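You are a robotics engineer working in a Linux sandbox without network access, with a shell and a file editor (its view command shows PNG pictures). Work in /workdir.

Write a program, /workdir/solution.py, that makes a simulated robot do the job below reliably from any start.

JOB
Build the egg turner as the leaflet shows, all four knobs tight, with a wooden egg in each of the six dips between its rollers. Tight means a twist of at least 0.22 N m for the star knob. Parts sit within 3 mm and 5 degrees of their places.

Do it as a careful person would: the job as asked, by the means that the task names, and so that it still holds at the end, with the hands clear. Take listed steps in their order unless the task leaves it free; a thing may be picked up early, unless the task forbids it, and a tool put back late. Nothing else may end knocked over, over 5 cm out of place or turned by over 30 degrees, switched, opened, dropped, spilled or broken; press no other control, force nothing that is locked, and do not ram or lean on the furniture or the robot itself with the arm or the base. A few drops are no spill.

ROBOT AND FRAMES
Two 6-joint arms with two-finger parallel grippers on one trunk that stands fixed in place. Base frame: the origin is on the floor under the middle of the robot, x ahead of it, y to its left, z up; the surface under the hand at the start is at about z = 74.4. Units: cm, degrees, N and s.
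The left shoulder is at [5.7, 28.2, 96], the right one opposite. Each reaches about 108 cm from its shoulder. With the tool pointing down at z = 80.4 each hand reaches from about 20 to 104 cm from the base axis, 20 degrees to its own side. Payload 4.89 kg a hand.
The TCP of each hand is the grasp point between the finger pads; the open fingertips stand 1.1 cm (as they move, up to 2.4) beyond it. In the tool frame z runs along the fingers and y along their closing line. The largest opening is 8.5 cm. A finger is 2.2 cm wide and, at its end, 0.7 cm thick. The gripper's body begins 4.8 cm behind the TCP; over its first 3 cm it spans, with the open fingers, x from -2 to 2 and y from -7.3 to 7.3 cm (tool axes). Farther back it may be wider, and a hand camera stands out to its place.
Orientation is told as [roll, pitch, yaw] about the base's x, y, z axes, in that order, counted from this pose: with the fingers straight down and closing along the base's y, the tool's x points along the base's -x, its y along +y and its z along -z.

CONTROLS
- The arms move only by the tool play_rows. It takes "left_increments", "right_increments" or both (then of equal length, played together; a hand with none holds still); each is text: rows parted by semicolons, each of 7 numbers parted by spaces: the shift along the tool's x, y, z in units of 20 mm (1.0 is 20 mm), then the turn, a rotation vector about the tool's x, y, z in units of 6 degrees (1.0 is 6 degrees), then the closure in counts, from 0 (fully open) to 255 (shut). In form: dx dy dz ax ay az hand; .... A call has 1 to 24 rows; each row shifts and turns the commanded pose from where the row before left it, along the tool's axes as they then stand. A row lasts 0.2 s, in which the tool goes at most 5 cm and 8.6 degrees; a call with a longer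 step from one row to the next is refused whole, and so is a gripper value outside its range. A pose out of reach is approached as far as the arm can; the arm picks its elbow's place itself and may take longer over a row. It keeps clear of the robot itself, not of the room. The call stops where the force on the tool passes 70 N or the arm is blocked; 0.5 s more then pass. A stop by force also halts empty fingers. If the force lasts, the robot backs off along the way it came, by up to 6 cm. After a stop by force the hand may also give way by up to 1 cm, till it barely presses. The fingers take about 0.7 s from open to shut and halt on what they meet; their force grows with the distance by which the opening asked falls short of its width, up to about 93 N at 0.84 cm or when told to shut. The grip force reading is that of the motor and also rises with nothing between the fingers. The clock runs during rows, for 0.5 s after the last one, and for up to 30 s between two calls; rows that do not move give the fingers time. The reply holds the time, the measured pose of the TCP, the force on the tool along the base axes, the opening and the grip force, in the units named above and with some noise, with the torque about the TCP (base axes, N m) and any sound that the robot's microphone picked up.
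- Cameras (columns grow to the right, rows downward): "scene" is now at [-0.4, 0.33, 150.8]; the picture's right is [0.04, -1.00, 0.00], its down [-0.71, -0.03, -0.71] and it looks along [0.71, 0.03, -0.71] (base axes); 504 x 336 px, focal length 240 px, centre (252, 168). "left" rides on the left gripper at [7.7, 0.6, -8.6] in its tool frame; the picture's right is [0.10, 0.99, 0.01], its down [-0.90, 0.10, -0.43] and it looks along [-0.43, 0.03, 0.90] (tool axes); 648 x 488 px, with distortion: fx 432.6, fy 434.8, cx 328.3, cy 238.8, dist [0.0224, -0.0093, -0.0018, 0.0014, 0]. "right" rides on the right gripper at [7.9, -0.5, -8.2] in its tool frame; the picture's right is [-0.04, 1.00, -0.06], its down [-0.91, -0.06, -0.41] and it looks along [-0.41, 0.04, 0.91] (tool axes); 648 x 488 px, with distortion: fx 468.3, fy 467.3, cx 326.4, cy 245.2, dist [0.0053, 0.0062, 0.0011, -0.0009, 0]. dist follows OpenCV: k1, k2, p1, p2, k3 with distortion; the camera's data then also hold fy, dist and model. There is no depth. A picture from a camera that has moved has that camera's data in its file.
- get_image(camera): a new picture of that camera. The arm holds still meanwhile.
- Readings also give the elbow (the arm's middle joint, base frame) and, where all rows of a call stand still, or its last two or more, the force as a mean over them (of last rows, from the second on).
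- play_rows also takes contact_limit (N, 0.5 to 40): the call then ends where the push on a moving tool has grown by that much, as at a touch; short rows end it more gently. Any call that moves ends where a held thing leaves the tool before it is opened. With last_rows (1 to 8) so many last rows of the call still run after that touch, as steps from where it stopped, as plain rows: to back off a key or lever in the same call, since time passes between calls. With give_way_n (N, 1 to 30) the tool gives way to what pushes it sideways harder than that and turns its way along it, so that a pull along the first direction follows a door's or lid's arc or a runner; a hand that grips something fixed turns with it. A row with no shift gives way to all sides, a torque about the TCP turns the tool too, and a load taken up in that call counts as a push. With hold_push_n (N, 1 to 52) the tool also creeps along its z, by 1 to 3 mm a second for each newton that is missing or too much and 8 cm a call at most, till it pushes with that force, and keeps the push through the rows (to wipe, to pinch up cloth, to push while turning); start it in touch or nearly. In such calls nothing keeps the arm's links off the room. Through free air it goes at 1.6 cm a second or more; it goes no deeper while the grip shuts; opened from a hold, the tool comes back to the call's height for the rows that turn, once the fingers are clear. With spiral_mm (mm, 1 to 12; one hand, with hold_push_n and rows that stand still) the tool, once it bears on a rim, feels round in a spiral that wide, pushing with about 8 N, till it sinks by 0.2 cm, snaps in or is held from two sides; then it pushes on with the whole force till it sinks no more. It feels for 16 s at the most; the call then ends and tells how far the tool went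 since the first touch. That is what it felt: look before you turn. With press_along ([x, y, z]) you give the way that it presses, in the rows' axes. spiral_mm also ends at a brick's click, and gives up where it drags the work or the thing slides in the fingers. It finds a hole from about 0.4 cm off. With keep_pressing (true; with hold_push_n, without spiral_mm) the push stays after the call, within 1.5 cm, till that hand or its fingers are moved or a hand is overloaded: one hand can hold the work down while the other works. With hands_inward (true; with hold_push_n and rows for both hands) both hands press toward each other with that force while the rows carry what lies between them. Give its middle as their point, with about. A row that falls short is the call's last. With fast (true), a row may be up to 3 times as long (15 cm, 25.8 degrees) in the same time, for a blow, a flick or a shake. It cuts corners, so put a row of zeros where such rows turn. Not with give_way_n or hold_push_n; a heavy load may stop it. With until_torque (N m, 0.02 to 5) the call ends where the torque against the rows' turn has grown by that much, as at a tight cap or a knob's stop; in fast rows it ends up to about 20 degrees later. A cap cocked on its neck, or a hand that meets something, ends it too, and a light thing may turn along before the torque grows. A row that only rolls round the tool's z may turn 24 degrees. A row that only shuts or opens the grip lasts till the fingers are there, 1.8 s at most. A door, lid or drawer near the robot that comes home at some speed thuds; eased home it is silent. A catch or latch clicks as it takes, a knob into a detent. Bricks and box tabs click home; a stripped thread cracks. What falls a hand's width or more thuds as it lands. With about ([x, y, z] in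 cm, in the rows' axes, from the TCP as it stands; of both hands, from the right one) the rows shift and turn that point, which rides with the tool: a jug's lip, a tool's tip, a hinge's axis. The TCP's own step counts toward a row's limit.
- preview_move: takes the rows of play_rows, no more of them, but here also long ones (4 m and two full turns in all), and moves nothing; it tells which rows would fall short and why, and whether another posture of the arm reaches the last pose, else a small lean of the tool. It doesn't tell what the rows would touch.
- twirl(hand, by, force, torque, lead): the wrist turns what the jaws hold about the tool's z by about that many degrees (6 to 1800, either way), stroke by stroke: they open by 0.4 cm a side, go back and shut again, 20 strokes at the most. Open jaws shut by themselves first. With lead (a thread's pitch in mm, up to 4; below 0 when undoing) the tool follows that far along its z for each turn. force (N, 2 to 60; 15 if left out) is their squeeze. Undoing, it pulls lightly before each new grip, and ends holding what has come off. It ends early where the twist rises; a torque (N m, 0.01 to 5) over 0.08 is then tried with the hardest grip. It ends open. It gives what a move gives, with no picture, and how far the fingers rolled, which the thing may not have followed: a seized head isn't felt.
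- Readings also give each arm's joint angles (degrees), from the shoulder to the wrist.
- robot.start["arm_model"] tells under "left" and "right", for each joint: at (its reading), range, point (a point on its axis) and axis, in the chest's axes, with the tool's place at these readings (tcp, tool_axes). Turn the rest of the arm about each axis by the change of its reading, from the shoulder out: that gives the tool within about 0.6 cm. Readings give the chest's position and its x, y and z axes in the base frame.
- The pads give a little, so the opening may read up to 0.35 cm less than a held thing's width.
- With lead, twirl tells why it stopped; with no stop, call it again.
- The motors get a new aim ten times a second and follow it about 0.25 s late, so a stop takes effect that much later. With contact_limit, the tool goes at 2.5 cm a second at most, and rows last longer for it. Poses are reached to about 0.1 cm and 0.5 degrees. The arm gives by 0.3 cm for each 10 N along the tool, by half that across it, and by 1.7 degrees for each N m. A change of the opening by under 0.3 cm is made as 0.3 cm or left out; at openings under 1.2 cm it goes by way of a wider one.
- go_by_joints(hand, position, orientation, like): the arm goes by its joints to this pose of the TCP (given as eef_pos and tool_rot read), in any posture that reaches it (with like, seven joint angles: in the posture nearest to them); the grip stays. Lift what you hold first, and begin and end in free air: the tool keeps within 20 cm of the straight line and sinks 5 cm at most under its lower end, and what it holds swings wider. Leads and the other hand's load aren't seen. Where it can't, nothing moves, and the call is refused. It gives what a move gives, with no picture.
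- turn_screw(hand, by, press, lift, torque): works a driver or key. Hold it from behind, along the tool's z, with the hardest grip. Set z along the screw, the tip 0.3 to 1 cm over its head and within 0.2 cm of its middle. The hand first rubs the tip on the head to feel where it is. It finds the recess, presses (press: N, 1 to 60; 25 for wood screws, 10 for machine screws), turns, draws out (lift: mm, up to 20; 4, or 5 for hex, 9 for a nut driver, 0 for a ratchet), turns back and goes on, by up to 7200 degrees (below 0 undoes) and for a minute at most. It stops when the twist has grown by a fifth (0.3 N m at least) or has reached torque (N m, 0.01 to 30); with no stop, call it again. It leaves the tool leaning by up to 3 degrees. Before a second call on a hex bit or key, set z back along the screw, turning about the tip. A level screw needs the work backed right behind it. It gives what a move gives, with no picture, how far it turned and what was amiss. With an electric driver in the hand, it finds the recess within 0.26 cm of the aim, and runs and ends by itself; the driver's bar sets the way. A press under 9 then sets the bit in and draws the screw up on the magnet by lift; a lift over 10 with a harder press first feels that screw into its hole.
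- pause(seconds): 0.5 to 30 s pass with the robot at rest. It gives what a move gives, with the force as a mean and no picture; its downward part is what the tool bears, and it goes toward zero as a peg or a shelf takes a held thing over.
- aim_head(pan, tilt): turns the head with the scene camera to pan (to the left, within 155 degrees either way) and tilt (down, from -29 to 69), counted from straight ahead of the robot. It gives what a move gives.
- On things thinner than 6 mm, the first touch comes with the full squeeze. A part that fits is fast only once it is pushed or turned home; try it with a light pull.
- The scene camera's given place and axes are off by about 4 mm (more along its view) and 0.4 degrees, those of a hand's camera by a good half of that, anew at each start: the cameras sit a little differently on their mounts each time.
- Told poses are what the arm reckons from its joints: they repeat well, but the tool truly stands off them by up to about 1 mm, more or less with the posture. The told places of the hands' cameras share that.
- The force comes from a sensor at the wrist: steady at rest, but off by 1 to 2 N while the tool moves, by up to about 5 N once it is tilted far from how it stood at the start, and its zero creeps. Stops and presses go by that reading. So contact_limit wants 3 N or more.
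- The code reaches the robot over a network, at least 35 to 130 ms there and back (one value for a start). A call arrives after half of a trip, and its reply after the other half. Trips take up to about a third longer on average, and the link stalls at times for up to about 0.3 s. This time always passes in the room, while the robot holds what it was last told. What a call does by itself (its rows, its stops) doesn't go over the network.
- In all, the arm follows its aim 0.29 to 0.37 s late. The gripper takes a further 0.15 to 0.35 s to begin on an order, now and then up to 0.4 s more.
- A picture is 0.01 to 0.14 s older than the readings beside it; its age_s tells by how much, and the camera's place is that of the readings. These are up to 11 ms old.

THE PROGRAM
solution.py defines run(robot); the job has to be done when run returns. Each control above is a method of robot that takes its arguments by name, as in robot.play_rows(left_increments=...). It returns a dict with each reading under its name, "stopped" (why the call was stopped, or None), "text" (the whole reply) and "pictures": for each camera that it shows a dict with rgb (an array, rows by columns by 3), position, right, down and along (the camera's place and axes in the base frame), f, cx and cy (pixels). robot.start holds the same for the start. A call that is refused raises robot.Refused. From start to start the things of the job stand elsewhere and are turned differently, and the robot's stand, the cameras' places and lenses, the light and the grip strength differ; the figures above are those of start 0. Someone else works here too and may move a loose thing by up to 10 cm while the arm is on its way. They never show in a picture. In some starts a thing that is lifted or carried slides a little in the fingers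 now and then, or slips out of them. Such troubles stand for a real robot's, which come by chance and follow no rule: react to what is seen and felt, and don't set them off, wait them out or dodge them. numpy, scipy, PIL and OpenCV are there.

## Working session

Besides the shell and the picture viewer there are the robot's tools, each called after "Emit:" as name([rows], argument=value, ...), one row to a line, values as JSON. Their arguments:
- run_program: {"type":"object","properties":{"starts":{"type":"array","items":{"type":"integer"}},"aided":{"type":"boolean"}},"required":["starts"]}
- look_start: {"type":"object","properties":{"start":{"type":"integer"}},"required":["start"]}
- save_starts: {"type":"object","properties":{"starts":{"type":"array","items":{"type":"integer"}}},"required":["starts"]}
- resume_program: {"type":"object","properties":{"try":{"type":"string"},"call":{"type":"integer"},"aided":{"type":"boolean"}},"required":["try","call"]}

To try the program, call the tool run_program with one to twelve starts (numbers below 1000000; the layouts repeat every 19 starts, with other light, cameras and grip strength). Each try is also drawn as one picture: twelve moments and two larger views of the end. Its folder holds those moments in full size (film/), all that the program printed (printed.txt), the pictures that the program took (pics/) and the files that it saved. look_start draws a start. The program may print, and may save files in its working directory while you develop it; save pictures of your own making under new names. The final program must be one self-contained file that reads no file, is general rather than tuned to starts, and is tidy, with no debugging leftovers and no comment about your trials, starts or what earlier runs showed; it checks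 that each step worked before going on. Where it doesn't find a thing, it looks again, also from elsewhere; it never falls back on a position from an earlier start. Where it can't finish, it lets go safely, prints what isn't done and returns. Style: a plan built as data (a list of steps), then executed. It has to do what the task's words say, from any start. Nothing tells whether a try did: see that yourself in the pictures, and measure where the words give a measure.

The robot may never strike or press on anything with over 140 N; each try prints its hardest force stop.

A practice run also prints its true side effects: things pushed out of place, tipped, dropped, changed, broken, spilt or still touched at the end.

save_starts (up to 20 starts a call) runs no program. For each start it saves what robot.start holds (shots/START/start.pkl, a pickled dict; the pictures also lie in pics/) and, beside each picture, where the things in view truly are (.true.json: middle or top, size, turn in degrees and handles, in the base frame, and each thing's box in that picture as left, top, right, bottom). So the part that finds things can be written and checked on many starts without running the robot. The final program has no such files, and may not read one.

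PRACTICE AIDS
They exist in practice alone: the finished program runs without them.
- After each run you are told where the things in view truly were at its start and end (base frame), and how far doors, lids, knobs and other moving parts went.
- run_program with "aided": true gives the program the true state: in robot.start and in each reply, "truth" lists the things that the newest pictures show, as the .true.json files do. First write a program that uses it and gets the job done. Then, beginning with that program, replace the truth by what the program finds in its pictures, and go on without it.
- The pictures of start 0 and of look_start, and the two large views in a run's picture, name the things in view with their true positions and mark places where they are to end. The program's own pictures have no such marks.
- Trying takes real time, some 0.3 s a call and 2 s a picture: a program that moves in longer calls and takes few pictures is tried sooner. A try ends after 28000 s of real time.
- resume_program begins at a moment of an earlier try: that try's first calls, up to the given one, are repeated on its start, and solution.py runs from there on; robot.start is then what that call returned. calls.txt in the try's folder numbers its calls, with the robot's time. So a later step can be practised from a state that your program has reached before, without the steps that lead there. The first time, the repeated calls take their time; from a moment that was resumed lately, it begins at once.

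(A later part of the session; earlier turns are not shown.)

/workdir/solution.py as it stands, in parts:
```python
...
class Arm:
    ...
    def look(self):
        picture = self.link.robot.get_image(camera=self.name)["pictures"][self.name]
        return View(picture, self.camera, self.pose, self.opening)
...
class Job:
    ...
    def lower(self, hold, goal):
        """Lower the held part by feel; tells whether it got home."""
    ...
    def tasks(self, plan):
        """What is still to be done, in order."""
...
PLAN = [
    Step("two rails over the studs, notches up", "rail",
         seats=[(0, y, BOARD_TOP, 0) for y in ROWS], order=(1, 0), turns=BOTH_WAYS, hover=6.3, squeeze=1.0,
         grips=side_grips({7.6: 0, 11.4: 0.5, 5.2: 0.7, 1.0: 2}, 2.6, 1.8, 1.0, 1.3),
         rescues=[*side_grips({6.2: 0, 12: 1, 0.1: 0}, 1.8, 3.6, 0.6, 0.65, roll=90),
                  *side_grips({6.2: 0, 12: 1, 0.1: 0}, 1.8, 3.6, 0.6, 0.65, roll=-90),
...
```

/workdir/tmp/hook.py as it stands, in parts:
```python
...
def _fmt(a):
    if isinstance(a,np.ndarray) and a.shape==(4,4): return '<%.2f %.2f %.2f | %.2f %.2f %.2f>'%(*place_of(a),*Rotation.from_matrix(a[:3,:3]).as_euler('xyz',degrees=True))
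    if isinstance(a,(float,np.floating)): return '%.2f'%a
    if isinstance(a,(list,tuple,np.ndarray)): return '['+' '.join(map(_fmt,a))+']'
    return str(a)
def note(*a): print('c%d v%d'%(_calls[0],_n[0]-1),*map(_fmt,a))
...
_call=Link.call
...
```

```bash
cd /workdir && cat src/80_plan.py mk.py tmp/hook.py sum.sh show.py tmp/dev.py tmp/ed.py tmp/x3.py
```

```text
# ---------------------------------------------------------------- the plan

@dataclass(eq=False)
class Step:
    text: str
    kind: str
    seats: list               # x, y, z and yaw in the board's frame
    order: tuple              # the seats are filled in this direction (x and y of the base frame)
    turns: list               # the turns at which the part fits its seat, each with how much it is disliked
    hover: float              # the height over the seat at which the part is still free
    squeeze: float            # by how much the opening asked falls short of the part's width
    grips: list
    rescues: list = ()        # more grips, for a part that lies on another face
    shifts: str = ""          # the kind of seated part that this step may shift
    leeway: float = np.inf    # how far off its place, lengthwise, the part may be left
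    sweep: tuple = (0,)       # the angles through which the part is turned as it is seated
    lower: callable = Job.lower
    finish: callable = None


def side_grips(costs, z, width, depth, floor, drop=0.0, roll=0):
    """Grips across a long part, best with the camera over its nearer end."""
    return [Grip(shift(end * x, 0, z) @ turn(roll=roll) @ turn(yaw=yaw), width, depth, floor,
                 cost + (1.5 if (end < 0) != (yaw == 0) else 0), drop)
            for x, cost in costs.items() for end in (-1, 1) for yaw in (0, 180)]


def round_grips(places, rolls, width, depth, floor, drop=0.0):
    """Grips across a round part, best from straight above."""
    return [Grip(shift(x) @ turn(roll=roll) @ turn(yaw=yaw), width, depth, floor, abs(roll) / 30, drop)
            for x in places for roll in rolls for yaw in (0, 180)]


BOTH_WAYS = [(turn(), 0.0), (turn(yaw=180), 0.0)]
ROWS = (PLAIN_ROW, POST_ROW)
ROLLS = (0, -16, 16, -8, 8)

PLAN = [
    Step("two rails over the studs, notches up", "rail",
         seats=[(0, y, BOARD_TOP, 0) for y in ROWS], order=(1, 0), turns=BOTH_WAYS, hover=6.3, squeeze=1.0,
         grips=side_grips({7.6: 0, 11.4: 0.5, 5.2: 0.7, 1.0: 2}, 2.6, 1.8, 1.0, 1.3),
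         rescues=[*side_grips({6.2: 0, 12: 1, 0.1: 0}, 1.8, 3.6, 0.6, 0.65, roll=90),
                  *side_grips({6.2: 0, 12: 1, 0.1: 0}, 1.8, 3.6, 0.6, 0.65, roll=-90),
                  *side_grips({6.2: 0, 12: 1, 0.1: 0}, 1.0, 1.8, 1.0, 1.3, roll=180)]),
    Step("four rollers in the notches, wheels by the posts", "roller",
         seats=[(x, ROLLER_ROW, AXLE_HEIGHT, 90) for x in NOTCHES], order=(0, -1),
         turns=[(turn(roll=roll), 0.0) for roll in ROLLS], hover=3.2, squeeze=0.8,
         grips=round_grips((-WAIST, WAIST), ROLLS, 3.63, 0.9, 1.4), leeway=0.17),
    Step("two keeper strips over the studs", "strip",
         seats=[(0, y, RAIL_TOP, 0) for y in ROWS], order=(1, 0), turns=BOTH_WAYS, hover=2.7, squeeze=1.0,
         grips=[*side_grips({6.2: 0, 0.1: 2}, 0.55, 1.8, 0.35, 0.35, drop=0.6),
                *side_grips({13.0: 0.5}, 0.55, 1.8, 0.35, 0.35)],
         rescues=side_grips({6.2: 0, 12: 1, 0.1: 0}, 0.55, 1.1, 0.6, 0.65, roll=90), shifts="roller"),
    Step("four star knobs, tight", "knob",
         seats=[(x, y, STRIP_TOP, 0) for x in (-STUD_X, STUD_X) for y in ROWS], order=(-1, -2),
         turns=[(turn(yaw=yaw), 0.0) for yaw in range(0, 360, 30)], hover=1.8, squeeze=0.5,
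         grips=[Grip(shift(z=1.8) @ turn(yaw=yaw), 3.0 if yaw % 60 else 2.65, 0.65, 1.1, yaw % 60 / 15)
                for yaw in range(0, 360, 30)],
         rescues=[*(Grip(shift(z=-0.2) @ turn(0, 90, yaw), 1.8, 0.8, 1.0, leans=(0,)) for yaw in range(0, 360, 30)),
                  *(Grip(shift(z=0.35) @ turn(180, 0, yaw), 1.8, 0.6, 0.7) for yaw in range(30, 360, 60))],
         shifts="roller", sweep=(0, 30, 60), lower=Job.start_thread, finish=Job.tighten),
    Step("the push bar in the posts, handle up", "bar",
         seats=[(0, BAR_ROW, 6.2, 0)], order=(1, 0), turns=BOTH_WAYS, hover=2.1, squeeze=0.8,
         grips=[*side_grips({3.2: 0, 10.2: 0.8}, 0.6, 1.2, 0.45, 0.45),
                *(Grip(shift(z=2.3) @ turn(yaw=yaw), 1.62, 0.5, 0.95, 1.0) for yaw in (90, -90))],
         rescues=[grip for roll in (90, -90, 180) for grip in side_grips({4.5: 0, 10.2: 1}, 0.6, 1.2, 0.6, 0.8, roll=roll)],
         shifts="roller", leeway=0.17),
    Step("an egg in each dip", "egg",
         seats=[(x, ROLLER_ROW + y + 0.22, AXLE_HEIGHT + 1.7, 90) for x in (-6.2, 0, 6.2) for y in (-WAIST, WAIST)],
         order=(-4, -1), turns=[(turn(roll, 0, yaw), yaw / 90) for roll in ROLLS[:3] for yaw in (0, 180)],
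         hover=2.5, squeeze=0.5, shifts="bar",
         grips=[*round_grips((-0.25,), ROLLS[:3], 3.96, 0.85, 1.0, drop=1.05),
                *(Grip(turn(yaw=yaw), 5.28, 0.85, 1.0, 3.0, drop=0.5) for yaw in (90, -90))]),
]


def run(robot):
    job = Job(robot)
    job.carry_out(PLAN, patience=6)
    job.stand_down()
    undone = PLAN if job.bench.bare is None else dict.fromkeys(step for _, step, _ in job.tasks(PLAN))
    print("\n".join(f"Not done: {step.text}." for step in undone) or "The egg turner is built and loaded.")
#!/usr/bin/env python3
"""mk.py [--ck runs/X/ckN.pkl] [extra.py | code ...] : build a development solution.py"""
import sys,glob,base64,zlib
a=sys.argv[1:]; s=''.join(open(f).read() for f in sorted(glob.glob('/workdir/src/*.py')))+open('/workdir/tmp/hook.py').read()
if a and a[0]=='--ck':
    s+='\n_CK=%r\n'%base64.b64encode(zlib.compress(open(glob.glob(a[1])[0],'rb').read()))
    s+='def resumed(robot):\n    job=Job(robot); _restore(job,_pk.loads(_zl.decompress(_b64.b64decode(_CK)))); return job\n'
    s+='def run(robot):\n    job=resumed(robot); job.carry_out(PLAN,4); job.stand_down()\n'; a=a[2:]
for f in a: s+='\n'+(open(f).read() if f.endswith('.py') else f+'\n')
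s+='\nrun=guarded(run)\n'
open('/workdir/solution.py','w').write(s); compile(s,'solution.py','exec')

# ---- development only
import pickle as _pk, time as _tm, traceback as _tb, base64 as _b64, zlib as _zl
_loud=False; _truth=[]; _n=[0]; _calls=[0]; _job=[None]; Thing.score=0
def _fmt(a):
    if isinstance(a,np.ndarray) and a.shape==(4,4): return '<%.2f %.2f %.2f | %.2f %.2f %.2f>'%(*place_of(a),*Rotation.from_matrix(a[:3,:3]).as_euler('xyz',degrees=True))
    if isinstance(a,(float,np.floating)): return '%.2f'%a
    if isinstance(a,(list,tuple,np.ndarray)): return '['+' '.join(map(_fmt,a))+']'
    return str(a)
def note(*a): print('c%d v%d'%(_calls[0],_n[0]-1),*map(_fmt,a))
def _state(job):
    b=job.bench
    def hold(h): return h and dict(kind=h.kind.name,grip=h.grip.__dict__,tool=h.tool,width=h.width,origin=h.origin)
    return dict(scale=b.scale,board=b.board,loose=[(t.kind.name,t.pose,t.fallen) for t in b.loose],seated={k:(t.kind.name,t.pose) for k,t in b.seated.items()},
        first=b.first,arms={a.name:(a.camera.seat,a.camera.table,a.aim,a.asked,hold(a.hold),a.pose) for a in job.arms},calls=_calls[0],n=_n[0],finished=job.finished)
def _restore(job,s):
    b=job.bench; b.resize(s['scale']); b.board=s['board']; b.loose=[Thing(b.kit[k],*p) for k,*p in s['loose']]
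    b.seated={q:Thing(b.kit[k],p) for q,(k,p) in s['seated'].items()}; b.first=s.get('first',s['board']); job.finished=s.get('finished',set())
    for k in ('bare','inland'):
        if s.get(k) is not None: setattr(b,k,s[k].astype(np.float32)/20)
    A=s['arms'] if isinstance(s['arms'],dict) else dict(zip(('left','right'),[(*x,None,None) for x in s['arms']]))
    for a in job.arms:
        a.camera.seat,a.camera.table,a.aim,a.asked,h,_=A[a.name]
        if h: a.hold=Hold(a,b.kit[h['kind']],Grip(**h['grip']),h['tool'],h['width'],h['origin'])
    _calls[0],_n[0]=s['calls'],s['n']
def _look(self):
    r=self.link.robot.get_image(camera=self.name); pic=r["pictures"][self.name]; _calls[0]+=1
    _truth[:]=r.get('truth') or []
    v=View(pic,self.camera,self.pose,self.opening); v.id=_n[0]; _n[0]+=1
    d=dict(pic); d['rgb']=cv2.imencode('.png',d['rgb'])[1]
    _pk.dump(dict(pic=d,hand=self.name,tool=self.pose,opening=self.opening,seat=self.camera.seat,table=self.camera.table,state=_state(_job[0]),truth=list(_truth)),open('v%03d.pkl'%v.id,'wb'))
    return v
Arm.look=_look
_call=Link.call
def _counted(self,control,**k):
    _calls[0]+=1; r=_call(self,control,**k)
    extra=[l for l in r['text'].split('\n') if 'sound' in l.lower() or 'heard' in l.lower()]
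    if (r['stopped'] and (_loud or 'contact_limit' not in k and 'until_torque' not in k)) or extra: note('REPLY',control,r['stopped'],extra)
    return r
Link.call=_counted
_init=Job.__init__
def _init2(self,robot): _init(self,robot); _job[0]=self
Job.__init__=_init2
_go=Arm.go
def _go2(self,*w,**k):
    _go(self,*w,**k); t=self.within_reach(w[-1])
    if np.linalg.norm(place_of(t-self.pose))>.4 or angle_between(t,self.pose)>1.3: note('OFF COURSE',self.name,inv(t)@self.pose,self.posture(t))
Arm.go=_go2
def checkpoint(text=''):
    s=_state(_job[0]); b=_job[0].bench
    for k in ('bare','inland'):
        if getattr(b,k) is not None: s[k]=np.clip(getattr(b,k)*20,0,255).astype('u1')
    _pk.dump(s,open('ck%d.pkl'%_calls[0],'wb')); note('== CHECKPOINT',text,'clock',_job[0].arms[0].link.reply['clock'],_tm.strftime('%H:%M'))
def _wrap(name):
    f=getattr(Job,name)
    def g(self,*a):
        checkpoint(name+' '+(a[0].kind if a else '')); return f(self,*a)
    setattr(Job,name,g)
    for s in PLAN:
        if s.finish is f: s.finish=g
for _k in ('mount','nudge','tighten','take_stock','stand_down'): _wrap(_k)
def guarded(f):
    def run(robot):
        try: f(robot)
        except Exception: print('CRASH',_tb.format_exc()[-1200:])
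        print(' '*3000)
    return run
#!/bin/bash
for d in /workdir/runs/$1*; do echo "== $(basename $d) $(grep CHECKPOINT $d/printed.txt | tail -1 | cut -c1-70)"; grep -E -B1 "Setback" $d/printed.txt | grep -v '^--' | cut -c1-130; grep -E "OFF COURSE|Not done|nudge [a-z]* \[|is built" $d/printed.txt | cut -c1-150 | head -12; grep -A30 CRASH $d/printed.txt | grep -v '^ *$' | tail -6; done
#!/usr/bin/env python3
"""show.py run n,n,n [columns] [size] [p]"""
exec(open('/workdir/tmp/dev.py').read())
a=sys.argv; ns=list(map(int,a[2].split(','))); c=int(a[3]) if len(a)>3 else 3; k=float(a[4]) if len(a)>4 else .8
ims=[plain(load(a[1],n),k) if len(a)>5 else overlay(a[1],n,k) for n in ns]
grid(ims,min(c,len(ns)))
import glob,pickle,json,numpy as np,cv2,sys,os,re
np.set_printoptions(precision=3,suppress=True,linewidth=170)
exec(''.join(open(f).read() for f in sorted(glob.glob('/workdir/src/*.py'))))
def pklview(run,name,cam,h):
    d=pickle.load(open(glob.glob(f'/workdir/runs/{run}*')[0]+f'/{name}.pkl','rb')); r=d['read']
    return View(d,cam,shift(*r[h+'_eef_pos'])@turn(*r[h+'_tool_rot'])@DOWN,r[h+'_grip_width'])
def draw(view,items,k=1,span=3):
    im=cv2.resize((255*(view.rgb/255)**0.8*(0.6+0.4*view.clear[...,None])).astype('u1')[:,:,::-1],None,fx=k,fy=k,interpolation=cv2.INTER_CUBIC)
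    for sh,pose in items:
        T=inv(view.pose)@pose; P,n,f,w=match_edges(view,sh,T,span)
        if not len(P): continue
        for a,b,c in zip(view.pixels(carry(T,P)),f,w):
            ok=c>.5 and np.linalg.norm(a-b)<span/2
            cv2.circle(im,tuple(((a+.5)*k*8-4).round().astype(int)),8,(0,255,0) if ok else (255,0,255),-1,cv2.LINE_AA,3)
    return im[::-1,::-1].copy()
def grid(L,c,out='a.png'):
    L=list(L)
    while len(L)%c: L.append(L[0]*0)
    cv2.imwrite('/workdir/tmp/'+out,np.vstack([np.hstack(L[i:i+c]) for i in range(0,len(L),c)]))
def dimfit(build,d0,pose,views,s,slack,spans=(6,4,3,2,2),quiet=False):
    """fit named dimensions together with the pose"""
    from scipy.optimize import least_squares
    names=list(d0); d=np.array([d0[k] for k in names],float); slack=np.array(slack,float)
    for span in spans:
        sh=build(**dict(zip(names,d))).moved(np.eye(4),s); E=sh.edges
        J=np.array([(build(**dict(zip(names,d+1e-6*e))).edges[:,:3]*s-E[:,:3])/1e-6 for e in np.eye(len(d))])
        M=[]
        for v in views:
            P,n,f,w=match_edges(v,sh,inv(v.pose)@pose,span)
            idx=np.array([np.abs(E[:,:3]-p).sum(1).argmin() for p in P],int); M.append((P,n,f,w,J[:,idx]))
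        def res(x):
            T=pose@twist(x[:6]*(slack>0))
            return np.concatenate([w*((v.pixels(carry(inv(v.pose)@T,P+np.tensordot(x[6:],j,1)))-f)*n).sum(1) for v,(P,n,f,w,j) in zip(views,M)]+[x[:6]*.1,x[6:]*1])
        r=least_squares(res,np.zeros(6+len(d)),loss='cauchy',f_scale=span/4)
        pose=pose@twist(r.x[:6]*(slack>0)); d=d+r.x[6:]
    if not quiet: print({k:round(float(v),3) for k,v in zip(names,d)},place_of(pose),round(yaw_of(pose),2),'med',np.median(np.abs(r.fun)).round(2))
    return build(**dict(zip(names,d))).moved(np.eye(4),s),pose

def load(run,n,cams=None):
    """view n of a run folder (glob prefix); cams: dict hand->Camera to share, else the saved one"""
    folder=run if os.path.isdir(run) else (glob.glob(f'/workdir/runs/{run}')+glob.glob(f'/workdir/runs/{run}*'))[0]
    d=pickle.load(open(folder+'/v%03d.pkl'%n,'rb')); p=dict(d['pic']); p['rgb']=cv2.imdecode(p['rgb'],1)
    cam=cams[d['hand']] if cams else Camera(d['seat'],d['table'])
    v=View(p,cam,d['tool'],d['opening']); v.id=n; v.hand=d['hand']
    return v
def truth(s):
    return json.load(open(f'/workdir/shots/{s}/pics/000_scene.true.json'))['things']
def plain(v,k=1):
    return cv2.resize(v.rgb.astype('u1')[::-1,::-1,::-1].copy(),None,fx=k,fy=k,interpolation=cv2.INTER_AREA)
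def fake_arms(s=0):
    class R: pass
    r=R(); r.start=pickle.load(open(f'/workdir/shots/{s}/start.pkl','rb')); link=Link(r)
    return Arm(link,'left'),Arm(link,'right')
_h=open('/workdir/tmp/hook.py').read(); exec(_h[:_h.index('def _look')])
def folder_of(run): return (glob.glob(f'/workdir/runs/{run}')+sorted(glob.glob(f'/workdir/runs/{run}*')))[0]
_kits={}
def state(run,n):
    s=pickle.load(open(folder_of(run)+('/v%03d.pkl'%n if not isinstance(n,str) else '/%s.pkl'%n),'rb')); s=s.get('state',s); b=Bench.__new__(Bench); b.scale=s['scale']
    if b.scale not in _kits: _kits[b.scale]=make_kit(b.scale)
    b.kit=_kits[b.scale]; b.board=s['board']; b.first=s.get('first',b.board); b.loose=[Thing(b.kit[k],*p) for k,*p in s['loose']]
    b.seated={q:Thing(b.kit[k],p) for q,(k,p) in s['seated'].items()}
    for k in ('bare','inland'): setattr(b,k,s[k].astype(np.float32)/20 if s.get(k) is not None else None)
    b.held=[(b.kit[a[4]['kind']].shape,a[5]@inv(a[4]['tool'])) for a in s['arms'].values() if a[4]] if isinstance(s['arms'],dict) else []
    return b
def overlay(run,n,k=1,m=None):
    v=load(run,n); b=state(run,n if m is None else m); items=[(t.kind.shape,t.pose) for t in b.loose]+b.held
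    if b.board is not None: items.append((b.kit['board'].shape+b.seated_shape(),b.board))
    im=draw(v,items,k); cv2.putText(im,str(n),(5,20),0,.7,(0,255,255),2); return im
import glob
def _f(n): return glob.glob(f'/workdir/src/{n}*.py')[0]
def rep(n,a,b):
    s=open(_f(n)).read(); assert s.count(a)==1,(s.count(a),a); open(_f(n),'w').write(s.replace(a,b))
def between(n,a,b,new):
    s=open(_f(n)).read(); i=s.index(a); j=s.index(b,i) if b else len(s); open(_f(n),'w').write(s[:i]+new+s[j:])
def run(robot):
    job=resumed(robot); job.take_stock(PLAN[0]); job.carry_out(PLAN[:1],2); job.stand_down()
```

```bash
cd /workdir && ls runs | grep 026 && ls runs/026_start70 | grep -v '^v[0-9]' | head -60 && cat runs/026_start70/printed.txt | grep -v '^ *$' | wc -l && grep -n "CHECKPOINT" runs/026_start70/printed.txt | cut -c1-100
```

```text
026_start58
026_start59
026_start60
026_start62
026_start63
026_start70
026_start71
026_start72
calls.txt
ck100.pkl
ck1016.pkl
ck1035.pkl
ck1055.pkl
ck1076.pkl
ck1095.pkl
ck1114.pkl
ck120.pkl
ck140.pkl
ck160.pkl
ck181.pkl
ck201.pkl
ck229.pkl
ck356.pkl
ck36.pkl
ck389.pkl
ck491.pkl
ck496.pkl
ck529.pkl
ck561.pkl
ck58.pkl
ck726.pkl
ck758.pkl
ck769.pkl
ck79.pkl
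ck876.pkl
ck902.pkl
ck964.pkl
ck986.pkl
ck997.pkl
film
film.png
pics
printed.txt
solution.py
454
1:c36 v13 == CHECKPOINT mount rail clock 67.90 12:02
14:c58 v19 == CHECKPOINT mount rail clock 134.00 12:03
27:c79 v25 == CHECKPOINT mount roller clock 171.60 12:03
39:c100 v31 == CHECKPOINT mount roller clock 206.30 12:04
52:c120 v37 == CHECKPOINT mount roller clock 239.90 12:04
66:c140 v43 == CHECKPOINT mount roller clock 270.90 12:05
81:c160 v49 == CHECKPOINT mount strip clock 302.70 12:05
97:c181 v55 == CHECKPOINT mount strip clock 339.40 12:06
114:c201 v61 == CHECKPOINT mount knob clock 372.60 12:06
130:c229 v66 == CHECKPOINT tighten knob clock 414.00 12:07
154:c356 v68 == CHECKPOINT mount knob clock 664.40 12:15
172:c389 v73 == CHECKPOINT tighten knob clock 713.90 12:16
193:c491 v75 == CHECKPOINT mount knob clock 945.50 12:23
198:c496 v77 == CHECKPOINT take_stock knob clock 954.30 12:23
210:c529 v91 == CHECKPOINT mount knob clock 1014.70 12:24
229:c561 v96 == CHECKPOINT tighten knob clock 1061.20 12:25
256:c726 v98 == CHECKPOINT mount knob clock 1378.40 12:36
276:c758 v103 == CHECKPOINT nudge roller clock 1422.20 12:37
285:c769 v105 == CHECKPOINT tighten knob clock 1438.90 12:37
302:c876 v106 == CHECKPOINT take_stock knob clock 1672.00 12:45
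315:c902 v117 == CHECKPOINT tighten knob clock 1709.70 12:45
340:c964 v119 == CHECKPOINT mount bar clock 1803.30 12:48
356:c986 v125 == CHECKPOINT nudge bar clock 1843.10 12:49
366:c997 v127 == CHECKPOINT mount egg clock 1861.20 12:49
378:c1016 v132 == CHECKPOINT mount egg clock 1890.50 12:49
391:c1035 v137 == CHECKPOINT mount egg clock 1916.70 12:50
405:c1055 v142 == CHECKPOINT mount egg clock 1948.20 12:50
420:c1076 v147 == CHECKPOINT mount egg clock 1985.00 12:51
436:c1095 v152 == CHECKPOINT mount egg clock 2016.30 12:51
453:c1114 v157 == CHECKPOINT stand_down  clock 2042.20 12:51
```

```bash
cd /workdir && sed -n 114,340p runs/026_start70/printed.txt | grep -v "   seat" | cut -c1-150
```

```text
c201 v61 == CHECKPOINT mount knob clock 372.60 12:06
c201 v61 hold knob [-13.50 6.90 6.50 0] left <-0.09 0.16 3.41 | -0.00 -6.00 -60.00> 0.59 None
c203 v62 follow knob 0.96 49 <0.03 0.01 0.00 | 0.00 0.00 -0.08>
c205 v63 follow knob 0.92 45 <0.01 -0.01 0.00 | 0.00 0.00 -0.03>
c208 v63 width 2.43 2.51
c211 v64 in hand 0.95 20 <0.05 0.02 0.00 | -0.00 0.97 -0.00>
c211 v64 board 0.92 0.86 128 <0.03 -0.00 0.00 | 0.00 0.00 -0.03>
c213 v65 in hand 1.00 20 <-0.01 0.02 0.00 | 0.00 0.00 -0.00>
c219 v65 touch 0.60 0.64
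c223 v65 pull 0.64 -2.54
c229 v66 board 0.95 0.91 184 <-0.04 -0.01 0.00 | 0.00 0.00 0.02>
c229 v66 == CHECKPOINT tighten knob clock 414.00 12:07
c229 v66 stroke left 25 <0.00 0.00 3.42 | 0.00 0.00 60.00> -1.38 0.64
c231 v67 board 0.90 0.85 120 <0.01 -0.01 0.00 | 0.00 0.00 -0.00>
c234 v67 width 2.43 2.51
c293 v67    torque 0.12
c297 v67    torque 0.14
c301 v67    torque 0.19
c305 v67    torque 0.18
c309 v67    torque 0.26
c313 v67    torque 0.19
c317 v67    torque 0.21
c331 v67    torque -0.12
c335 v67    torque -0.10
c339 v67    torque -0.10
c343 v67    torque 0.24
c347 v67    torque 0.33
c351 v67    torque 0.41
c351 v67 tight -0.11 2.48
c356 v68 board 0.95 0.89 181 <-0.08 -0.03 0.00 | 0.00 0.00 0.10>
c356 v68 == CHECKPOINT mount knob clock 664.40 12:15
c356 v68 hold knob [-13.50 -9.70 6.50 0] right <-0.18 0.00 3.41 | 0.00 -6.00 0.00> 0.48 None
c359 v69 follow knob 0.97 49 <0.03 -0.01 0.00 | 0.00 0.00 -0.41>
c361 v70 follow knob 0.94 44 <0.03 0.02 -0.00 | 0.00 0.00 0.10>
c364 v70 width 2.43 2.51
c367 v71 in hand 0.78 19 <0.00 0.01 0.00 | -0.00 0.47 -0.00>
c367 v71 board 0.96 0.96 117 <0.06 0.04 0.00 | 0.00 0.00 -0.02>
c369 v72 in hand 0.92 20 <-0.07 -0.00 -0.00 | 0.00 0.00 0.00>
c375 v72 touch 0.55 0.63
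c379 v72 pull 0.63 -0.06
c383 v72 pull 0.63 -2.12
c389 v73 board 0.95 0.88 173 <0.01 -0.02 0.00 | 0.00 0.00 0.06>
c389 v73 == CHECKPOINT tighten knob clock 713.90 12:16
c389 v73 stroke left 25 <0.00 0.00 3.42 | 0.00 0.00 60.00> -1.75 0.63
c392 v74 board 0.96 0.96 81 <-0.04 -0.06 0.00 | 0.00 0.00 0.14>
c395 v74 width 2.43 2.51
c454 v74    torque 0.13
c458 v74    torque 0.14
c462 v74    torque 0.21
c466 v74    torque 0.22
c470 v74    torque 0.27
c474 v74    torque 0.29
c478 v74    torque 0.31
c482 v74    torque 0.32
c486 v74    torque 0.30
c486 v74 tight -0.02 2.69
c491 v75 board 0.95 0.91 164 <-0.10 -0.02 0.00 | 0.00 0.00 -0.06>
c491 v75 == CHECKPOINT mount knob clock 945.50 12:23
c491 v75 hold knob [13.50 6.90 6.50 0] right <-0.18 0.00 3.41 | 0.00 -6.00 0.00> 0.45 None
c494 v76 follow knob 0.97 49 <0.03 -0.01 0.00 | 0.00 0.00 -0.12>
c496 v77 follow knob 0.00 45 <-0.00 -0.00 0.00 | 0.00 0.00 -0.00>
Setback: the knob is no longer where it was.
c496 v77 == CHECKPOINT take_stock knob clock 954.30 12:23
c516 v85 board 0.94 0.93 487 <-0.05 -0.02 0.00 | 0.00 0.00 -0.07>
c522 v88 board 0.90 0.93 657 <-0.03 0.01 0.00 | 0.00 0.00 0.02>
c529 v91 stock [[knob 0.91 False <72.20 -25.83 73.88 | 0.00 0.00 51.72>] [knob 0.89 False <65.01 -38.99 73.86 | 0.00 0.00 -1.85>]] 11
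c529 v91 == CHECKPOINT mount knob clock 1014.70 12:24
c529 v91 hold knob [13.50 6.90 6.50 0] right <-0.18 0.00 3.41 | 0.00 -6.00 0.00> 0.45 None
c531 v92 follow knob 0.97 49 <0.03 -0.03 0.00 | 0.00 0.00 0.02>
c533 v93 follow knob 0.95 44 <-0.01 0.05 -0.00 | 0.00 0.00 -0.08>
c536 v93 width 2.43 2.51
c539 v94 in hand 0.71 20 <-0.01 0.01 -0.00 | -0.00 0.38 -0.00>
c539 v94 board 0.95 0.81 79 <0.07 -0.01 0.00 | 0.00 0.00 -0.08>
c541 v95 in hand 0.98 20 <-0.00 0.02 0.00 | 0.00 0.00 -0.00>
c547 v95 touch 0.56 0.63
c551 v95 pull 0.63 -0.95
c555 v95 pull 0.63 -3.29
c561 v96 board 0.95 0.93 157 <0.00 -0.00 0.00 | 0.00 0.00 -0.14>
c561 v96 == CHECKPOINT tighten knob clock 1061.20 12:25
c561 v96 stroke right 17 <0.18 -0.31 3.38 | 0.00 -12.00 120.00> -0.57 0.63
c563 v97 board 0.80 0.75 229 <0.03 -0.01 0.00 | 0.00 0.00 0.01>
c566 v97 width 2.43 2.51
c633 v97    torque 0.02
c637 v97    torque 0.03
c641 v97    torque 0.01
c645 v97    torque 0.02
c675 v97    torque 0.07
c679 v97    torque -0.02
c683 v97    torque 0.08
c687 v97    torque -0.01
c701 v97    torque -0.13
c705 v97    torque 0.15
c709 v97    torque 0.25
c713 v97    torque 0.21
c717 v97    torque 0.17
c721 v97    torque 0.36
c721 v97 tight -0.14 2.48
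c726 v98 board 0.96 0.94 154 <0.11 -0.18 0.00 | 0.00 0.00 0.21>
c726 v98 == CHECKPOINT mount knob clock 1378.40 12:36
c726 v98 hold knob [13.50 -9.70 6.50 0] right <0.00 0.00 3.42 | 0.00 0.00 -60.00> 0.07 None
c728 v99 follow knob 0.96 47 <0.02 -0.03 0.00 | 0.00 0.00 -0.28>
c730 v100 follow knob 0.97 46 <0.01 -0.06 0.00 | 0.00 0.00 -0.03>
c733 v100 width 2.43 2.51
c736 v101 in hand 0.68 19 <0.02 0.00 0.00 | -0.00 0.96 -0.00>
c736 v101 board 0.95 0.97 125 <0.01 0.03 0.00 | 0.00 0.00 0.07>
c738 v102 in hand 0.80 20 <-0.01 0.01 0.00 | 0.00 0.00 0.00>
c744 v102 touch 0.64 0.71
c748 v102 pull 0.71 -1.32
c752 v102 pull 0.71 -3.20
c758 v103 board 0.96 0.94 143 <-0.00 0.01 0.00 | 0.00 0.00 -0.06>
c758 v103 == CHECKPOINT nudge roller clock 1422.20 12:37
c758 v103 nudge roller [9.30 -1.40 4.70 90] [0.17 -0.09 -0.01] right 0.66
c760 v104 board 0.94 0.91 100 <-0.03 0.00 0.00 | 0.00 0.00 -0.02>
c763 v104 width 3.36 3.44
c769 v105 board 0.96 0.93 138 <0.00 -0.01 0.00 | 0.00 0.00 -0.03>
c769 v105 == CHECKPOINT tighten knob clock 1438.90 12:37
c769 v105 stroke right 25 <-0.18 0.00 3.41 | 0.00 -6.00 0.00> -1.75 0.71
c771 v106 board 0.96 0.98 194 <0.04 0.01 0.00 | 0.00 0.00 0.05>
c774 v106 width 2.43 2.51
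c833 v106    torque 0.12
c834 v106 REPLY play_rows stopped in row 1 (right hand): the held thing left the tool; the commanded pose is now the measured one []
c837 v106    torque 0.17
c841 v106    torque 0.17
c845 v106    torque 0.18
c849 v106    torque 0.17
c853 v106    torque 0.22
c857 v106    torque 0.25
c861 v106    torque 0.25
c865 v106    torque 0.23
c869 v106    torque 0.26
c873 v106    torque 0.27
Setback: the knob is off its stud.
c876 v106 == CHECKPOINT take_stock knob clock 1672.00 12:45
c896 v114 board 0.92 0.94 417 <-1.34 1.28 0.00 | 0.00 0.00 3.84>
c902 v117 board 0.88 0.93 615 <-0.04 -0.01 0.00 | 0.00 0.00 0.06>
c902 v117 stock [] 9
c902 v117 == CHECKPOINT tighten knob clock 1709.70 12:45
c902 v117 stroke right 25 <0.09 -0.16 3.41 | 0.00 -6.00 120.00> -1.68 -0.00
c905 v118 board 0.97 0.99 178 <0.07 0.05 0.00 | 0.00 0.00 -0.04>
c908 v118 width 2.43 2.51
c919 v118    torque 0.07
c923 v118    torque 0.02
c927 v118    torque 0.04
c931 v118    torque 0.09
c935 v118    torque 0.13
c939 v118    torque 0.16
c943 v118    torque 0.20
c947 v118    torque 0.23
c951 v118    torque 0.30
c955 v118    torque 0.31
c959 v118    torque 0.44
c959 v118 tight -0.05 2.48
c964 v119 board 0.96 0.95 144 <0.01 -0.01 0.00 | 0.00 0.00 -0.11>
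c964 v119 == CHECKPOINT mount bar clock 1803.30 12:48
```

```bash
cd /workdir && sed -n '229,260p;850,880p' runs/026_start70/calls.txt | cut -c1-220
```

```text
229 414.1 s get_image
230 419.3 s play_rows
231 419.4 s get_image
232 421.6 s play_rows
233 424.1 s play_rows
234 425.6 s play_rows
235 431.1 s play_rows
236 432.7 s play_rows
237 436.0 s play_rows
238 437.3 s play_rows
239 442.8 s play_rows
240 444.1 s play_rows
241 447.4 s play_rows
242 448.8 s play_rows
243 454.3 s play_rows
244 455.6 s play_rows
245 458.9 s play_rows
246 460.4 s play_rows
247 466.8 s play_rows
248 468.1 s play_rows
249 471.4 s play_rows
250 472.7 s play_rows
251 478.2 s play_rows
252 479.6 s play_rows
253 482.9 s play_rows
254 484.4 s play_rows
255 489.9 s play_rows
256 491.3 s play_rows
257 494.6 s play_rows
258 495.9 s play_rows
259 501.4 s play_rows
260 502.5 s play_rows
850 1642.9 s play_rows
851 1644.0 s pause
852 1645.1 s pause
853 1646.2 s pause
854 1647.1 s play_rows
855 1648.2 s pause
856 1649.3 s pause
857 1650.4 s pause
858 1651.3 s play_rows
859 1652.4 s pause
860 1653.5 s pause
861 1654.6 s pause
862 1655.7 s play_rows
863 1656.8 s pause
864 1657.9 s pause
865 1659.0 s pause
866 1659.9 s play_rows
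867 1661.0 s pause
868 1662.1 s pause
869 1663.2 s pause
870 1664.1 s play_rows
871 1665.2 s pause
872 1666.3 s pause
873 1667.3 s pause
874 1669.1 s play_rows
875 1670.5 s play_rows
876 1672.0 s play_rows
877 1673.4 s play_rows
878 1674.9 s play_rows
879 1677.0 s play_rows
880 1679.9 s play_rows
```

```bash
cd /workdir && grep -v "   seat" runs/026_start62/printed.txt | awk '/mount knob/{f=1} f' | awk '/torque/{printf "%s ", $4; t=1; next} {if(t) print ""; t=0; print}' | cut -c1-600 | head -90
```

```text
c219 v67 == CHECKPOINT mount knob clock 392.30 12:08
c219 v67 hold knob [-13.50 6.90 6.50 0] left <-0.09 0.15 3.50 | -0.00 -6.00 -60.00> 0.82 None
c221 v68 follow knob 0.96 48 <-0.02 -0.09 0.00 | 0.00 0.00 0.43>
c223 v69 follow knob 0.84 48 <0.00 -0.01 0.00 | 0.00 0.00 0.12>
c226 v69 width 2.60 2.66
c229 v70 in hand 1.00 22 <-0.11 -0.02 -0.01 | 0.00 0.07 -0.00>
c229 v70 board 0.93 0.86 109 <0.02 0.01 0.00 | 0.00 0.00 0.01>
c231 v71 in hand 0.97 22 <0.05 0.00 -0.00 | -0.00 0.00 0.00>
c237 v71 touch 0.59 0.65
c241 v71 pull 0.65 -1.09
c245 v71 pull 0.65 -5.10
c251 v72 board 0.96 0.92 181 <-0.03 -0.02 0.00 | 0.00 0.00 0.05>
c251 v72 == CHECKPOINT tighten knob clock 437.80 12:09
c251 v72 stroke left 9 <-0.18 0.00 3.50 | 0.00 -6.00 0.00> -0.18 0.65
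c253 v73 board 0.92 0.81 85 <0.01 -0.00 0.00 | 0.00 0.00 -0.02>
c256 v73 width 2.60 2.66
Setback: the knob is off its stud.
c411 v73 == CHECKPOINT take_stock knob clock 765.40 12:18
c432 v81 board 0.93 0.94 442 <-0.28 0.94 0.00 | 0.00 0.00 -3.78>
c438 v84 board 0.90 0.92 563 <0.02 0.03 0.00 | 0.00 0.00 0.03>
c438 v84 stock [[knob 0.93 False <74.65 -31.05 74.94 | 0.00 0.00 -3.45>] [knob 0.93 False <67.56 -29.90 74.95 | 0.00 0.00 23.51>] [knob 0.77 False <62.54 -35.49 74.96 | 0.00 0.00 24.20>]] 12
c438 v84 == CHECKPOINT tighten knob clock 805.40 12:19
c438 v84 stroke left 9 <-0.26 -0.46 3.43 | 0.00 -18.00 60.00> 0.12 0.01
c440 v85 board 0.88 0.66 68 <0.03 0.01 0.00 | 0.00 0.00 -0.05>
c443 v85 width 2.60 2.66
-0.10 -0.01 0.09 0.16 0.19 0.24 0.27 0.33 0.28 0.34 0.34 0.35 
c498 v85 tight -0.01 2.84
c503 v86 board 0.96 0.92 179 <-0.05 -0.02 0.00 | 0.00 0.00 0.06>
c503 v86 == CHECKPOINT mount knob clock 909.20 12:22
c503 v86 hold knob [-13.50 -9.70 6.50 0] right <-0.18 0.00 3.50 | 0.00 -6.00 0.00> 0.47 None
c506 v87 follow knob 0.97 50 <0.01 -0.04 -0.00 | 0.00 0.00 0.36>
c508 v88 follow knob 0.93 45 <0.02 -0.00 -0.00 | 0.00 0.00 0.00>
c511 v88 width 2.60 2.66
c514 v89 in hand 0.91 22 <-0.09 0.01 -0.00 | -0.00 -0.26 -0.00>
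c514 v89 board 0.96 0.96 87 <-0.04 0.02 0.00 | 0.00 0.00 -0.02>
c516 v90 in hand 0.97 22 <0.05 0.01 0.00 | -0.00 0.00 -0.00>
c522 v90 touch 0.57 0.64
c526 v90 pull 0.64 -0.87
c530 v90 pull 0.64 -5.37
c536 v91 board 0.95 0.91 220 <-0.05 -0.02 0.00 | 0.00 0.00 -0.01>
c536 v91 == CHECKPOINT tighten knob clock 962.50 12:23
c536 v91 stroke left 25 <-0.18 0.00 3.50 | 0.00 -6.00 0.00> -1.73 0.64
c539 v92 board 0.97 0.98 142 <0.08 0.01 0.00 | 0.00 0.00 -0.00>
c542 v92 width 2.60 2.66
0.10 0.15 0.15 0.21 0.24 0.22 0.22 0.29 0.21 -0.06 -0.07 -0.14 -0.02 -0.04 -0.03 -0.13 -0.02 -0.10 -0.07 -0.13 0.00 -0.12 -0.04 -0.15 -0.01 
Setback: the knob does not get tight.
c740 v92 == CHECKPOINT take_stock knob clock 1316.60 12:34
c761 v100 board 0.94 0.96 418 <-0.21 -0.39 0.00 | 0.00 0.00 0.36>
c767 v103 board 0.90 0.93 514 <0.03 0.05 0.00 | 0.00 0.00 0.02>
c767 v103 stock [[knob 0.94 False <67.56 -29.89 74.96 | 0.00 0.00 23.23>] [knob 0.76 False <62.55 -35.46 74.96 | 0.00 0.00 23.71>]] 11
c767 v103 == CHECKPOINT tighten knob clock 1357.30 12:35
c767 v103 stroke left 25 <0.00 0.00 3.51 | 0.00 0.00 120.00> -1.69 0.02
c769 v104 board 0.94 0.97 97 <0.03 0.05 0.00 | 0.00 0.00 -0.02>
c772 v104 width 2.60 2.66
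0.11 0.30 0.26 0.26 0.20 0.23 -0.09 -0.11 0.28 0.25 0.13 0.21 0.18 -0.08 -0.14 0.07 0.35 0.27 0.18 0.21 0.15 -0.08 -0.18 -0.06 0.31 0.29 0.27 0.19 0.17 -0.11 -0.10 -0.18 0.17 0.31 0.25 0.21 0.23 0.23 -0.09 -0.10 -0.14 0.08 0.28 0.22 0.19 0.18 0.22 -0.12 -0.09 -0.14 -0.01 -0.09 -0.09 -0.15 -0.01 -0.11 -0.09 -0.15 0.06 0.24 0.34 0.22 0.25 0.19 -0.12 -0.10 -0.15 -0.01 -0.11 -0.11 -0.13 0.02 
Setback: the knob does not get tight.
c1170 v104 == CHECKPOINT take_stock knob clock 1864.00 12:54
c1191 v112 board 0.95 0.95 465 <-0.04 -0.09 0.00 | 0.00 0.00 -0.18>
c1197 v115 board 0.91 0.92 514 <0.00 0.03 0.00 | 0.00 0.00 0.01>
c1197 v115 stock [[knob 0.92 False <67.57 -29.90 74.93 | 0.00 0.00 23.23>] [knob 0.81 False <62.57 -35.47 74.93 | 0.00 0.00 23.73>]] 11
c1197 v115 == CHECKPOINT tighten knob clock 1905.50 12:55
c1197 v115 stroke left 25 <0.00 0.00 3.51 | 0.00 0.00 120.00> -1.70 0.03
c1199 v116 board 0.94 0.91 82 <0.02 0.02 0.00 | 0.00 0.00 -0.03>
c1202 v116 width 2.60 2.66
0.31 0.31 0.22 0.17 0.23 0.16 0.27 0.22 0.16 0.15 0.12 0.29 0.22 0.23 0.19 0.19 -0.15 0.24 0.26 0.19 0.18 0.23 -0.23 0.19 0.34 0.27 0.13 0.23 0.24 -0.13 -0.02 0.25 0.37 
c1391 v116 tight -0.52 2.72
c1396 v117 board 0.95 0.92 162 <-0.01 -0.03 0.00 | 0.00 0.00 -0.18>
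c1396 v117 == CHECKPOINT mount knob clock 2157.10 13:03
c1396 v117 hold knob [13.50 6.90 6.50 0] right <-0.35 0.00 3.47 | 0.00 -12.00 0.00> 0.69 None
c1399 v118 follow knob 0.99 48 <-0.01 -0.01 -0.00 | 0.00 0.00 0.11>
c1401 v119 follow knob 0.95 45 <0.04 -0.02 -0.00 | 0.00 0.00 -0.29>
c1404 v119 width 2.60 2.66
c1407 v120 in hand 0.94 23 <-0.10 -0.00 -0.01 | -0.00 -0.97 0.00>
c1407 v120 board 0.93 0.83 85 <-0.05 -0.00 0.00 | 0.00 0.00 -0.00>
c1409 v121 in hand 0.94 23 <0.04 0.00 -0.00 | -0.00 0.00 -0.00>
c1415 v121 touch 0.55 0.60
c1419 v121 pull 0.61 -1.22
c1423 v121 pull 0.61 -2.75
c1429 v122 board 0.95 0.94 215 <0.02 -0.01 0.00 | 0.00 0.00 -0.23>
c1429 v122 == CHECKPOINT tighten knob clock 2204.90 13:04
c1429 v122 stroke right 17 <0.26 -0.46 3.43 | 0.00 -18.00 120.00> -0.31 0.61
c1431 v123 board 0.82 0.73 208 <0.02 0.04 0.00 | 0.00 0.00 -0.01>
c1434 v123 width 2.60 2.66
0.02 0.04 0.02 0.04 0.01 0.03 0.02 0.04 0.01 0.01 0.01 0.03 -0.01 0.01 0.00 -0.01 0.03 0.03 0.00 0.05 0.01 -0.05 -0.03 -0.02 -0.03 0.02 0.08 0.14 0.16 0.19 0.14 0.23 0.24 0.21 -0.06 -0.03 -0.10 0.02 -0.04 -0.05 -0.15 0.10 0.26 0.21 0.31 0.25 0.26 0.02 -0.02 -0.01 -0.11 
Setback: the knob does not get tight.
c1793 v123 == CHECKPOINT take_stock knob clock 2738.40 13:23
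c1813 v131 board 0.93 0.95 402 <0.22 -0.04 0.00 | 0.00 0.00 -0.26>
c1819 v134 board 0.91 0.92 514 <0.03 0.04 0.00 | 0.00 0.00 0.04>
c1819 v134 stock [[knob 0.77 False <62.54 -35.49 74.96 | 0.00 0.00 23.69>]] 10
c1819 v134 == CHECKPOINT tighten knob clock 2773.70 13:24
```

```bash
cd /workdir && python3 - <<'E'
s=open('tmp/hook.py').read()
old=s[s.index("def _counted"):s.index("Link.call=_counted")]
new='''class Cap(BaseException): pass
_cap=[1700]
def _counted(self,control,**k):
    if _calls[0]>_cap[0]: raise Cap()
    _calls[0]+=1; r=_call(self,control,**k)
    extra=[l for l in r['text'].split('\\n') if 'sound' in l.lower() or 'heard' in l.lower()]
    if (r['stopped'] and (_loud or 'contact_limit' not in k and 'until_torque' not in k)) or extra: note('REPLY',control,r['stopped'],extra)
    hands=[h for h in ('left','right') if h+'_increments' in k or k.get('hand')==h] or _last[:]
    _last[:]=hands
    with open('log.txt','a') as f:
        for h in hands:
            print('c%d'%_calls[0],'%.1f'%r['clock'],control[:5],h[0],k.get(h+'_increments','').count(';')+1,*['%s=%s'%(a[:5],_fmt(b)) for a,b in k.items() if 'increm' not in a and a!='seconds'],
                  _fmt(r[h+'_eef_pos']),_fmt(r[h+'_tool_rot']),'F',_fmt(r.get(h+'_mean force',r[h+'_ft_force'])),'T',_fmt(r[h+'_ft_torque']),'w',r[h+'_grip_width'],r[h+'_grasp_force'],(r['stopped'] or '')[11:110],file=f)
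    return r
_last=['right']
'''
s=s.replace(old,new).replace("except Exception: print('CRASH'","except Cap: print('CRASH: call cap')\n        except Exception: print('CRASH'")
open('tmp/hook.py','w').write(s)
E
cat > tmp/x4.py <<'E'
def run(robot):
    job=resumed(robot)
    task,step,seat=next(job.tasks(PLAN))
    try: task(job,step,seat)
    except Trouble as t: print(t)
    for a in job.arms: a.look()
E
cp solution.py tmp/solution_026.py
./mk.py --ck runs/026_start62/ck251.pkl tmp/x4.py
for s in 60 72; do echo == $s; grep -v "   seat" runs/026_start$s/printed.txt | awk '/mount knob/{f=1} f' | grep -E "torque|Setback|stroke|tight|REPLY|nudge r.* \[|board.*\| 0.00 0.00 -?[1-9]" | grep -v CHECK | awk '/torque/{printf "%s ", $4; t=1; next} {if(t) print ""; t=0; print}' | cut -c1-300 | head -60; done
```

```text
== 60
c324 v98 stroke left 17 <-0.18 -0.30 3.60 | 0.00 -12.00 60.00> -0.61 0.73
Setback: the knob is off its stud.
c437 v107 board 0.93 0.90 624 <-1.79 1.88 0.00 | 0.00 0.00 1.38>
c443 v110 stroke left 25 <0.00 0.00 3.64 | 0.00 0.00 -60.00> -1.41 -0.00
-0.10 0.06 0.06 0.07 0.09 0.05 0.12 0.07 0.14 0.17 0.13 0.24 0.35 0.44 
c531 v111 tight -0.25 3.17
c536 v112 board 0.95 0.95 309 <0.32 0.32 0.00 | 0.00 0.00 -1.64>
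c568 v117 stroke left 25 <0.00 0.00 3.64 | 0.00 0.00 0.00> -1.80 0.82
-0.14 0.10 -0.03 0.10 -0.09 -0.02 0.36 0.28 0.35 0.43 
c682 v118 tight 0.02 2.85
c687 v119 board 0.96 0.95 294 <-0.35 0.52 0.00 | 0.00 0.00 -2.29>
c716 v124 stroke right 9 <-0.26 -0.45 3.56 | 0.00 -18.00 60.00> 0.17 0.70
0.14 0.10 -0.08 0.15 0.19 0.32 0.39 
c920 v125 tight -0.00 3.20
Setback: a part is not in its seat.
c948 v137 board 0.73 0.90 841 <-0.35 -0.01 0.00 | 0.00 0.00 -1.98>
c977 v142 stroke right 25 <0.00 0.00 3.64 | 0.00 0.00 60.00> -1.74 0.74
0.06 0.06 0.09 -0.17 0.08 0.41 
c1075 v143 tight -0.06 3.07
== 72
Setback: the knob is no longer where it was.
c290 v90 stroke left 9 <-0.36 0.00 3.41 | 0.00 -12.00 0.00> -0.07 0.64
Setback: the knob is off its stud.
c475 v99 board 0.93 0.94 498 <-0.01 -1.20 0.00 | 0.00 0.00 3.17>
c481 v102 stroke left 9 <-0.18 0.00 3.44 | 0.00 -6.00 0.00> -0.20 0.64
0.06 0.04 0.04 0.17 0.15 0.17 0.19 0.31 0.28 0.27 0.41 
c537 v103 tight 0.62 2.52
c574 v109 stroke left 25 <0.00 0.00 3.45 | 0.00 0.00 60.00> -1.71 0.66
0.07 0.04 0.12 0.08 0.04 0.02 -0.03 -0.13 -0.05 -0.02 0.04 -0.04 -0.01 0.11 0.27 0.01 0.00 0.39 
c746 v110 tight -0.39 2.83
c751 v111 board 0.94 0.94 248 <0.10 -0.19 0.00 | 0.00 0.00 -1.00>
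c751 v111 nudge roller [-9.30 -1.40 4.70 90] [0.24 0.04 0.04] left 0.61
c762 v113 nudge roller [-3.10 -1.40 4.70 90] [0.27 0.01 0.02] left 0.70
c773 v115 nudge roller [3.10 -1.40 4.70 90] [0.29 -0.07 0.00] left 0.75
c784 v117 nudge roller [9.30 -1.40 4.70 90] [0.25 -0.10 -0.00] right 0.74
c851 v126 board 0.94 0.89 239 <0.17 -0.41 0.00 | 0.00 0.00 -1.41>
c851 v126 nudge roller [-9.30 -1.40 4.70 90] [0.22 0.07 0.04] left 0.65
c863 v128 stroke right 9 <-0.70 0.00 3.30 | 0.00 -24.00 0.00> 0.49 0.81
0.09 0.01 0.07 0.17 0.17 -0.01 0.24 0.32 0.09 0.36 0.14 -0.12 0.21 0.45 
c1108 v129 tight 0.08 2.56
c1113 v130 board 0.90 0.87 243 <-1.23 2.79 0.00 | 0.00 0.00 -10.12>
c1113 v130 nudge roller [-9.30 -1.40 4.70 90] [0.27 0.18 0.03] left 0.62
c1154 v137 nudge roller [-3.10 -1.40 4.70 90] [0.25 -0.02 0.02] left 0.75
c1166 v139 nudge roller [9.30 -1.40 4.70 90] [0.25 -0.09 -0.00] right 0.73
c1178 v141 nudge roller [3.10 -1.40 4.70 90] [0.26 -0.01 -0.00] left 0.74
c1190 v143 stroke right 25 <-0.09 -0.16 3.44 | 0.00 -6.00 60.00> -1.60 0.67
Setback: the knob is off its stud.
c1271 v152 board 0.91 0.94 357 <-0.20 1.80 0.00 | 0.00 0.00 6.60>
c1277 v155 stroke right 25 <-0.09 -0.16 3.44 | 0.00 -6.00 60.00> -1.52 0.67
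0.04 0.06 0.17 0.06 0.19 0.17 0.12 0.20 0.08 0.29 0.18 0.18 0.34 0.05 0.23 0.47 
c1374 v156 tight 0.42 2.69
Setback: the board is not where it was.
c1396 v165 board 0.94 0.98 313 <2.29 2.51 0.00 | 0.00 0.00 -12.54>
```

Emit:
resume_program(try="026_start62", call=251)

```text
start 62: the program ran to its end; ended at 765 s after 162 calls; force stops 0; side effects: none; picture: runs/027_start62/film.png
truly, at the start (base frame, cm): turner base board middle [88.2, 1.5, 78.6], turned -87.0 degrees; notched rail middle [86.0, 55.9, 76.7], turned -30.0 degrees; blue keeper strip middle [80.6, 34.5, 75.5], turned 8.0 degrees; notched rail middle [86.7, 40.4, 76.7], turned 5.0 degrees; blue keeper strip middle [75.6, 28.9, 75.5], turned 3.0 degrees; red push bar middle [88.0, 25.1, 76.5], turned -160.0 degrees; beech roller middle [93.1, -23.1, 77.7], turned -88.0 degrees; beech roller middle [93.3, -29.6, 77.7], turned -88.0 degrees; beech roller middle [93.5, -36.0, 77.7], turned -88.0 degrees; beech roller middle [93.7, -42.4, 77.7], turned -88.0 degrees; white wooden egg middle [68.5, 23.8, 76.9], turned -75.0 degrees; white wooden egg middle [68.9, 12.0, 77.5], turned 71.0 degrees; white wooden egg middle [69.0, 5.7, 77.5], turned 72.0 degrees; white wooden egg middle [69.2, -0.5, 77.5], turned 79.0 degrees; white wooden egg middle [69.2, -6.8, 77.5], turned 121.0 degrees; white wooden egg middle [69.4, -12.9, 77.5], turned 91.0 degrees
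truly, at the end (base frame, cm): turner base board middle [88.7, 0.4, 78.6], turned -93.0 degrees; notched rail middle [95.6, 0.0, 78.5], turned -93.0 degrees; blue keeper strip middle [79.0, 0.9, 80.9], turned -93.0 degrees; notched rail middle [78.9, 0.8, 78.5], turned -93.0 degrees; blue keeper strip middle [95.6, 0.1, 80.9], turned -93.0 degrees; red push bar middle [94.7, 23.5, 76.5], turned -160.0 degrees; beech roller middle [88.0, -8.9, 79.6], turned -93.0 degrees; beech roller middle [88.7, 3.5, 79.6], turned -93.0 degrees; beech roller middle [88.3, -2.7, 79.6], turned -93.0 degrees; beech roller middle [89.0, 9.7, 79.6], turned -93.0 degrees; white wooden egg middle [68.5, 23.8, 76.9], turned -75.0 degrees; white wooden egg middle [68.9, 12.0, 77.5], turned 71.0 degrees; white wooden egg middle [69.0, 5.7, 77.5], turned 72.0 degrees; white wooden egg middle [69.2, -0.5, 77.5], turned 79.0 degrees; white wooden egg middle [69.2, -6.8, 77.5], turned 121.0 degrees; white wooden egg middle [69.4, -12.9, 77.5], turned 91.0 degrees
```

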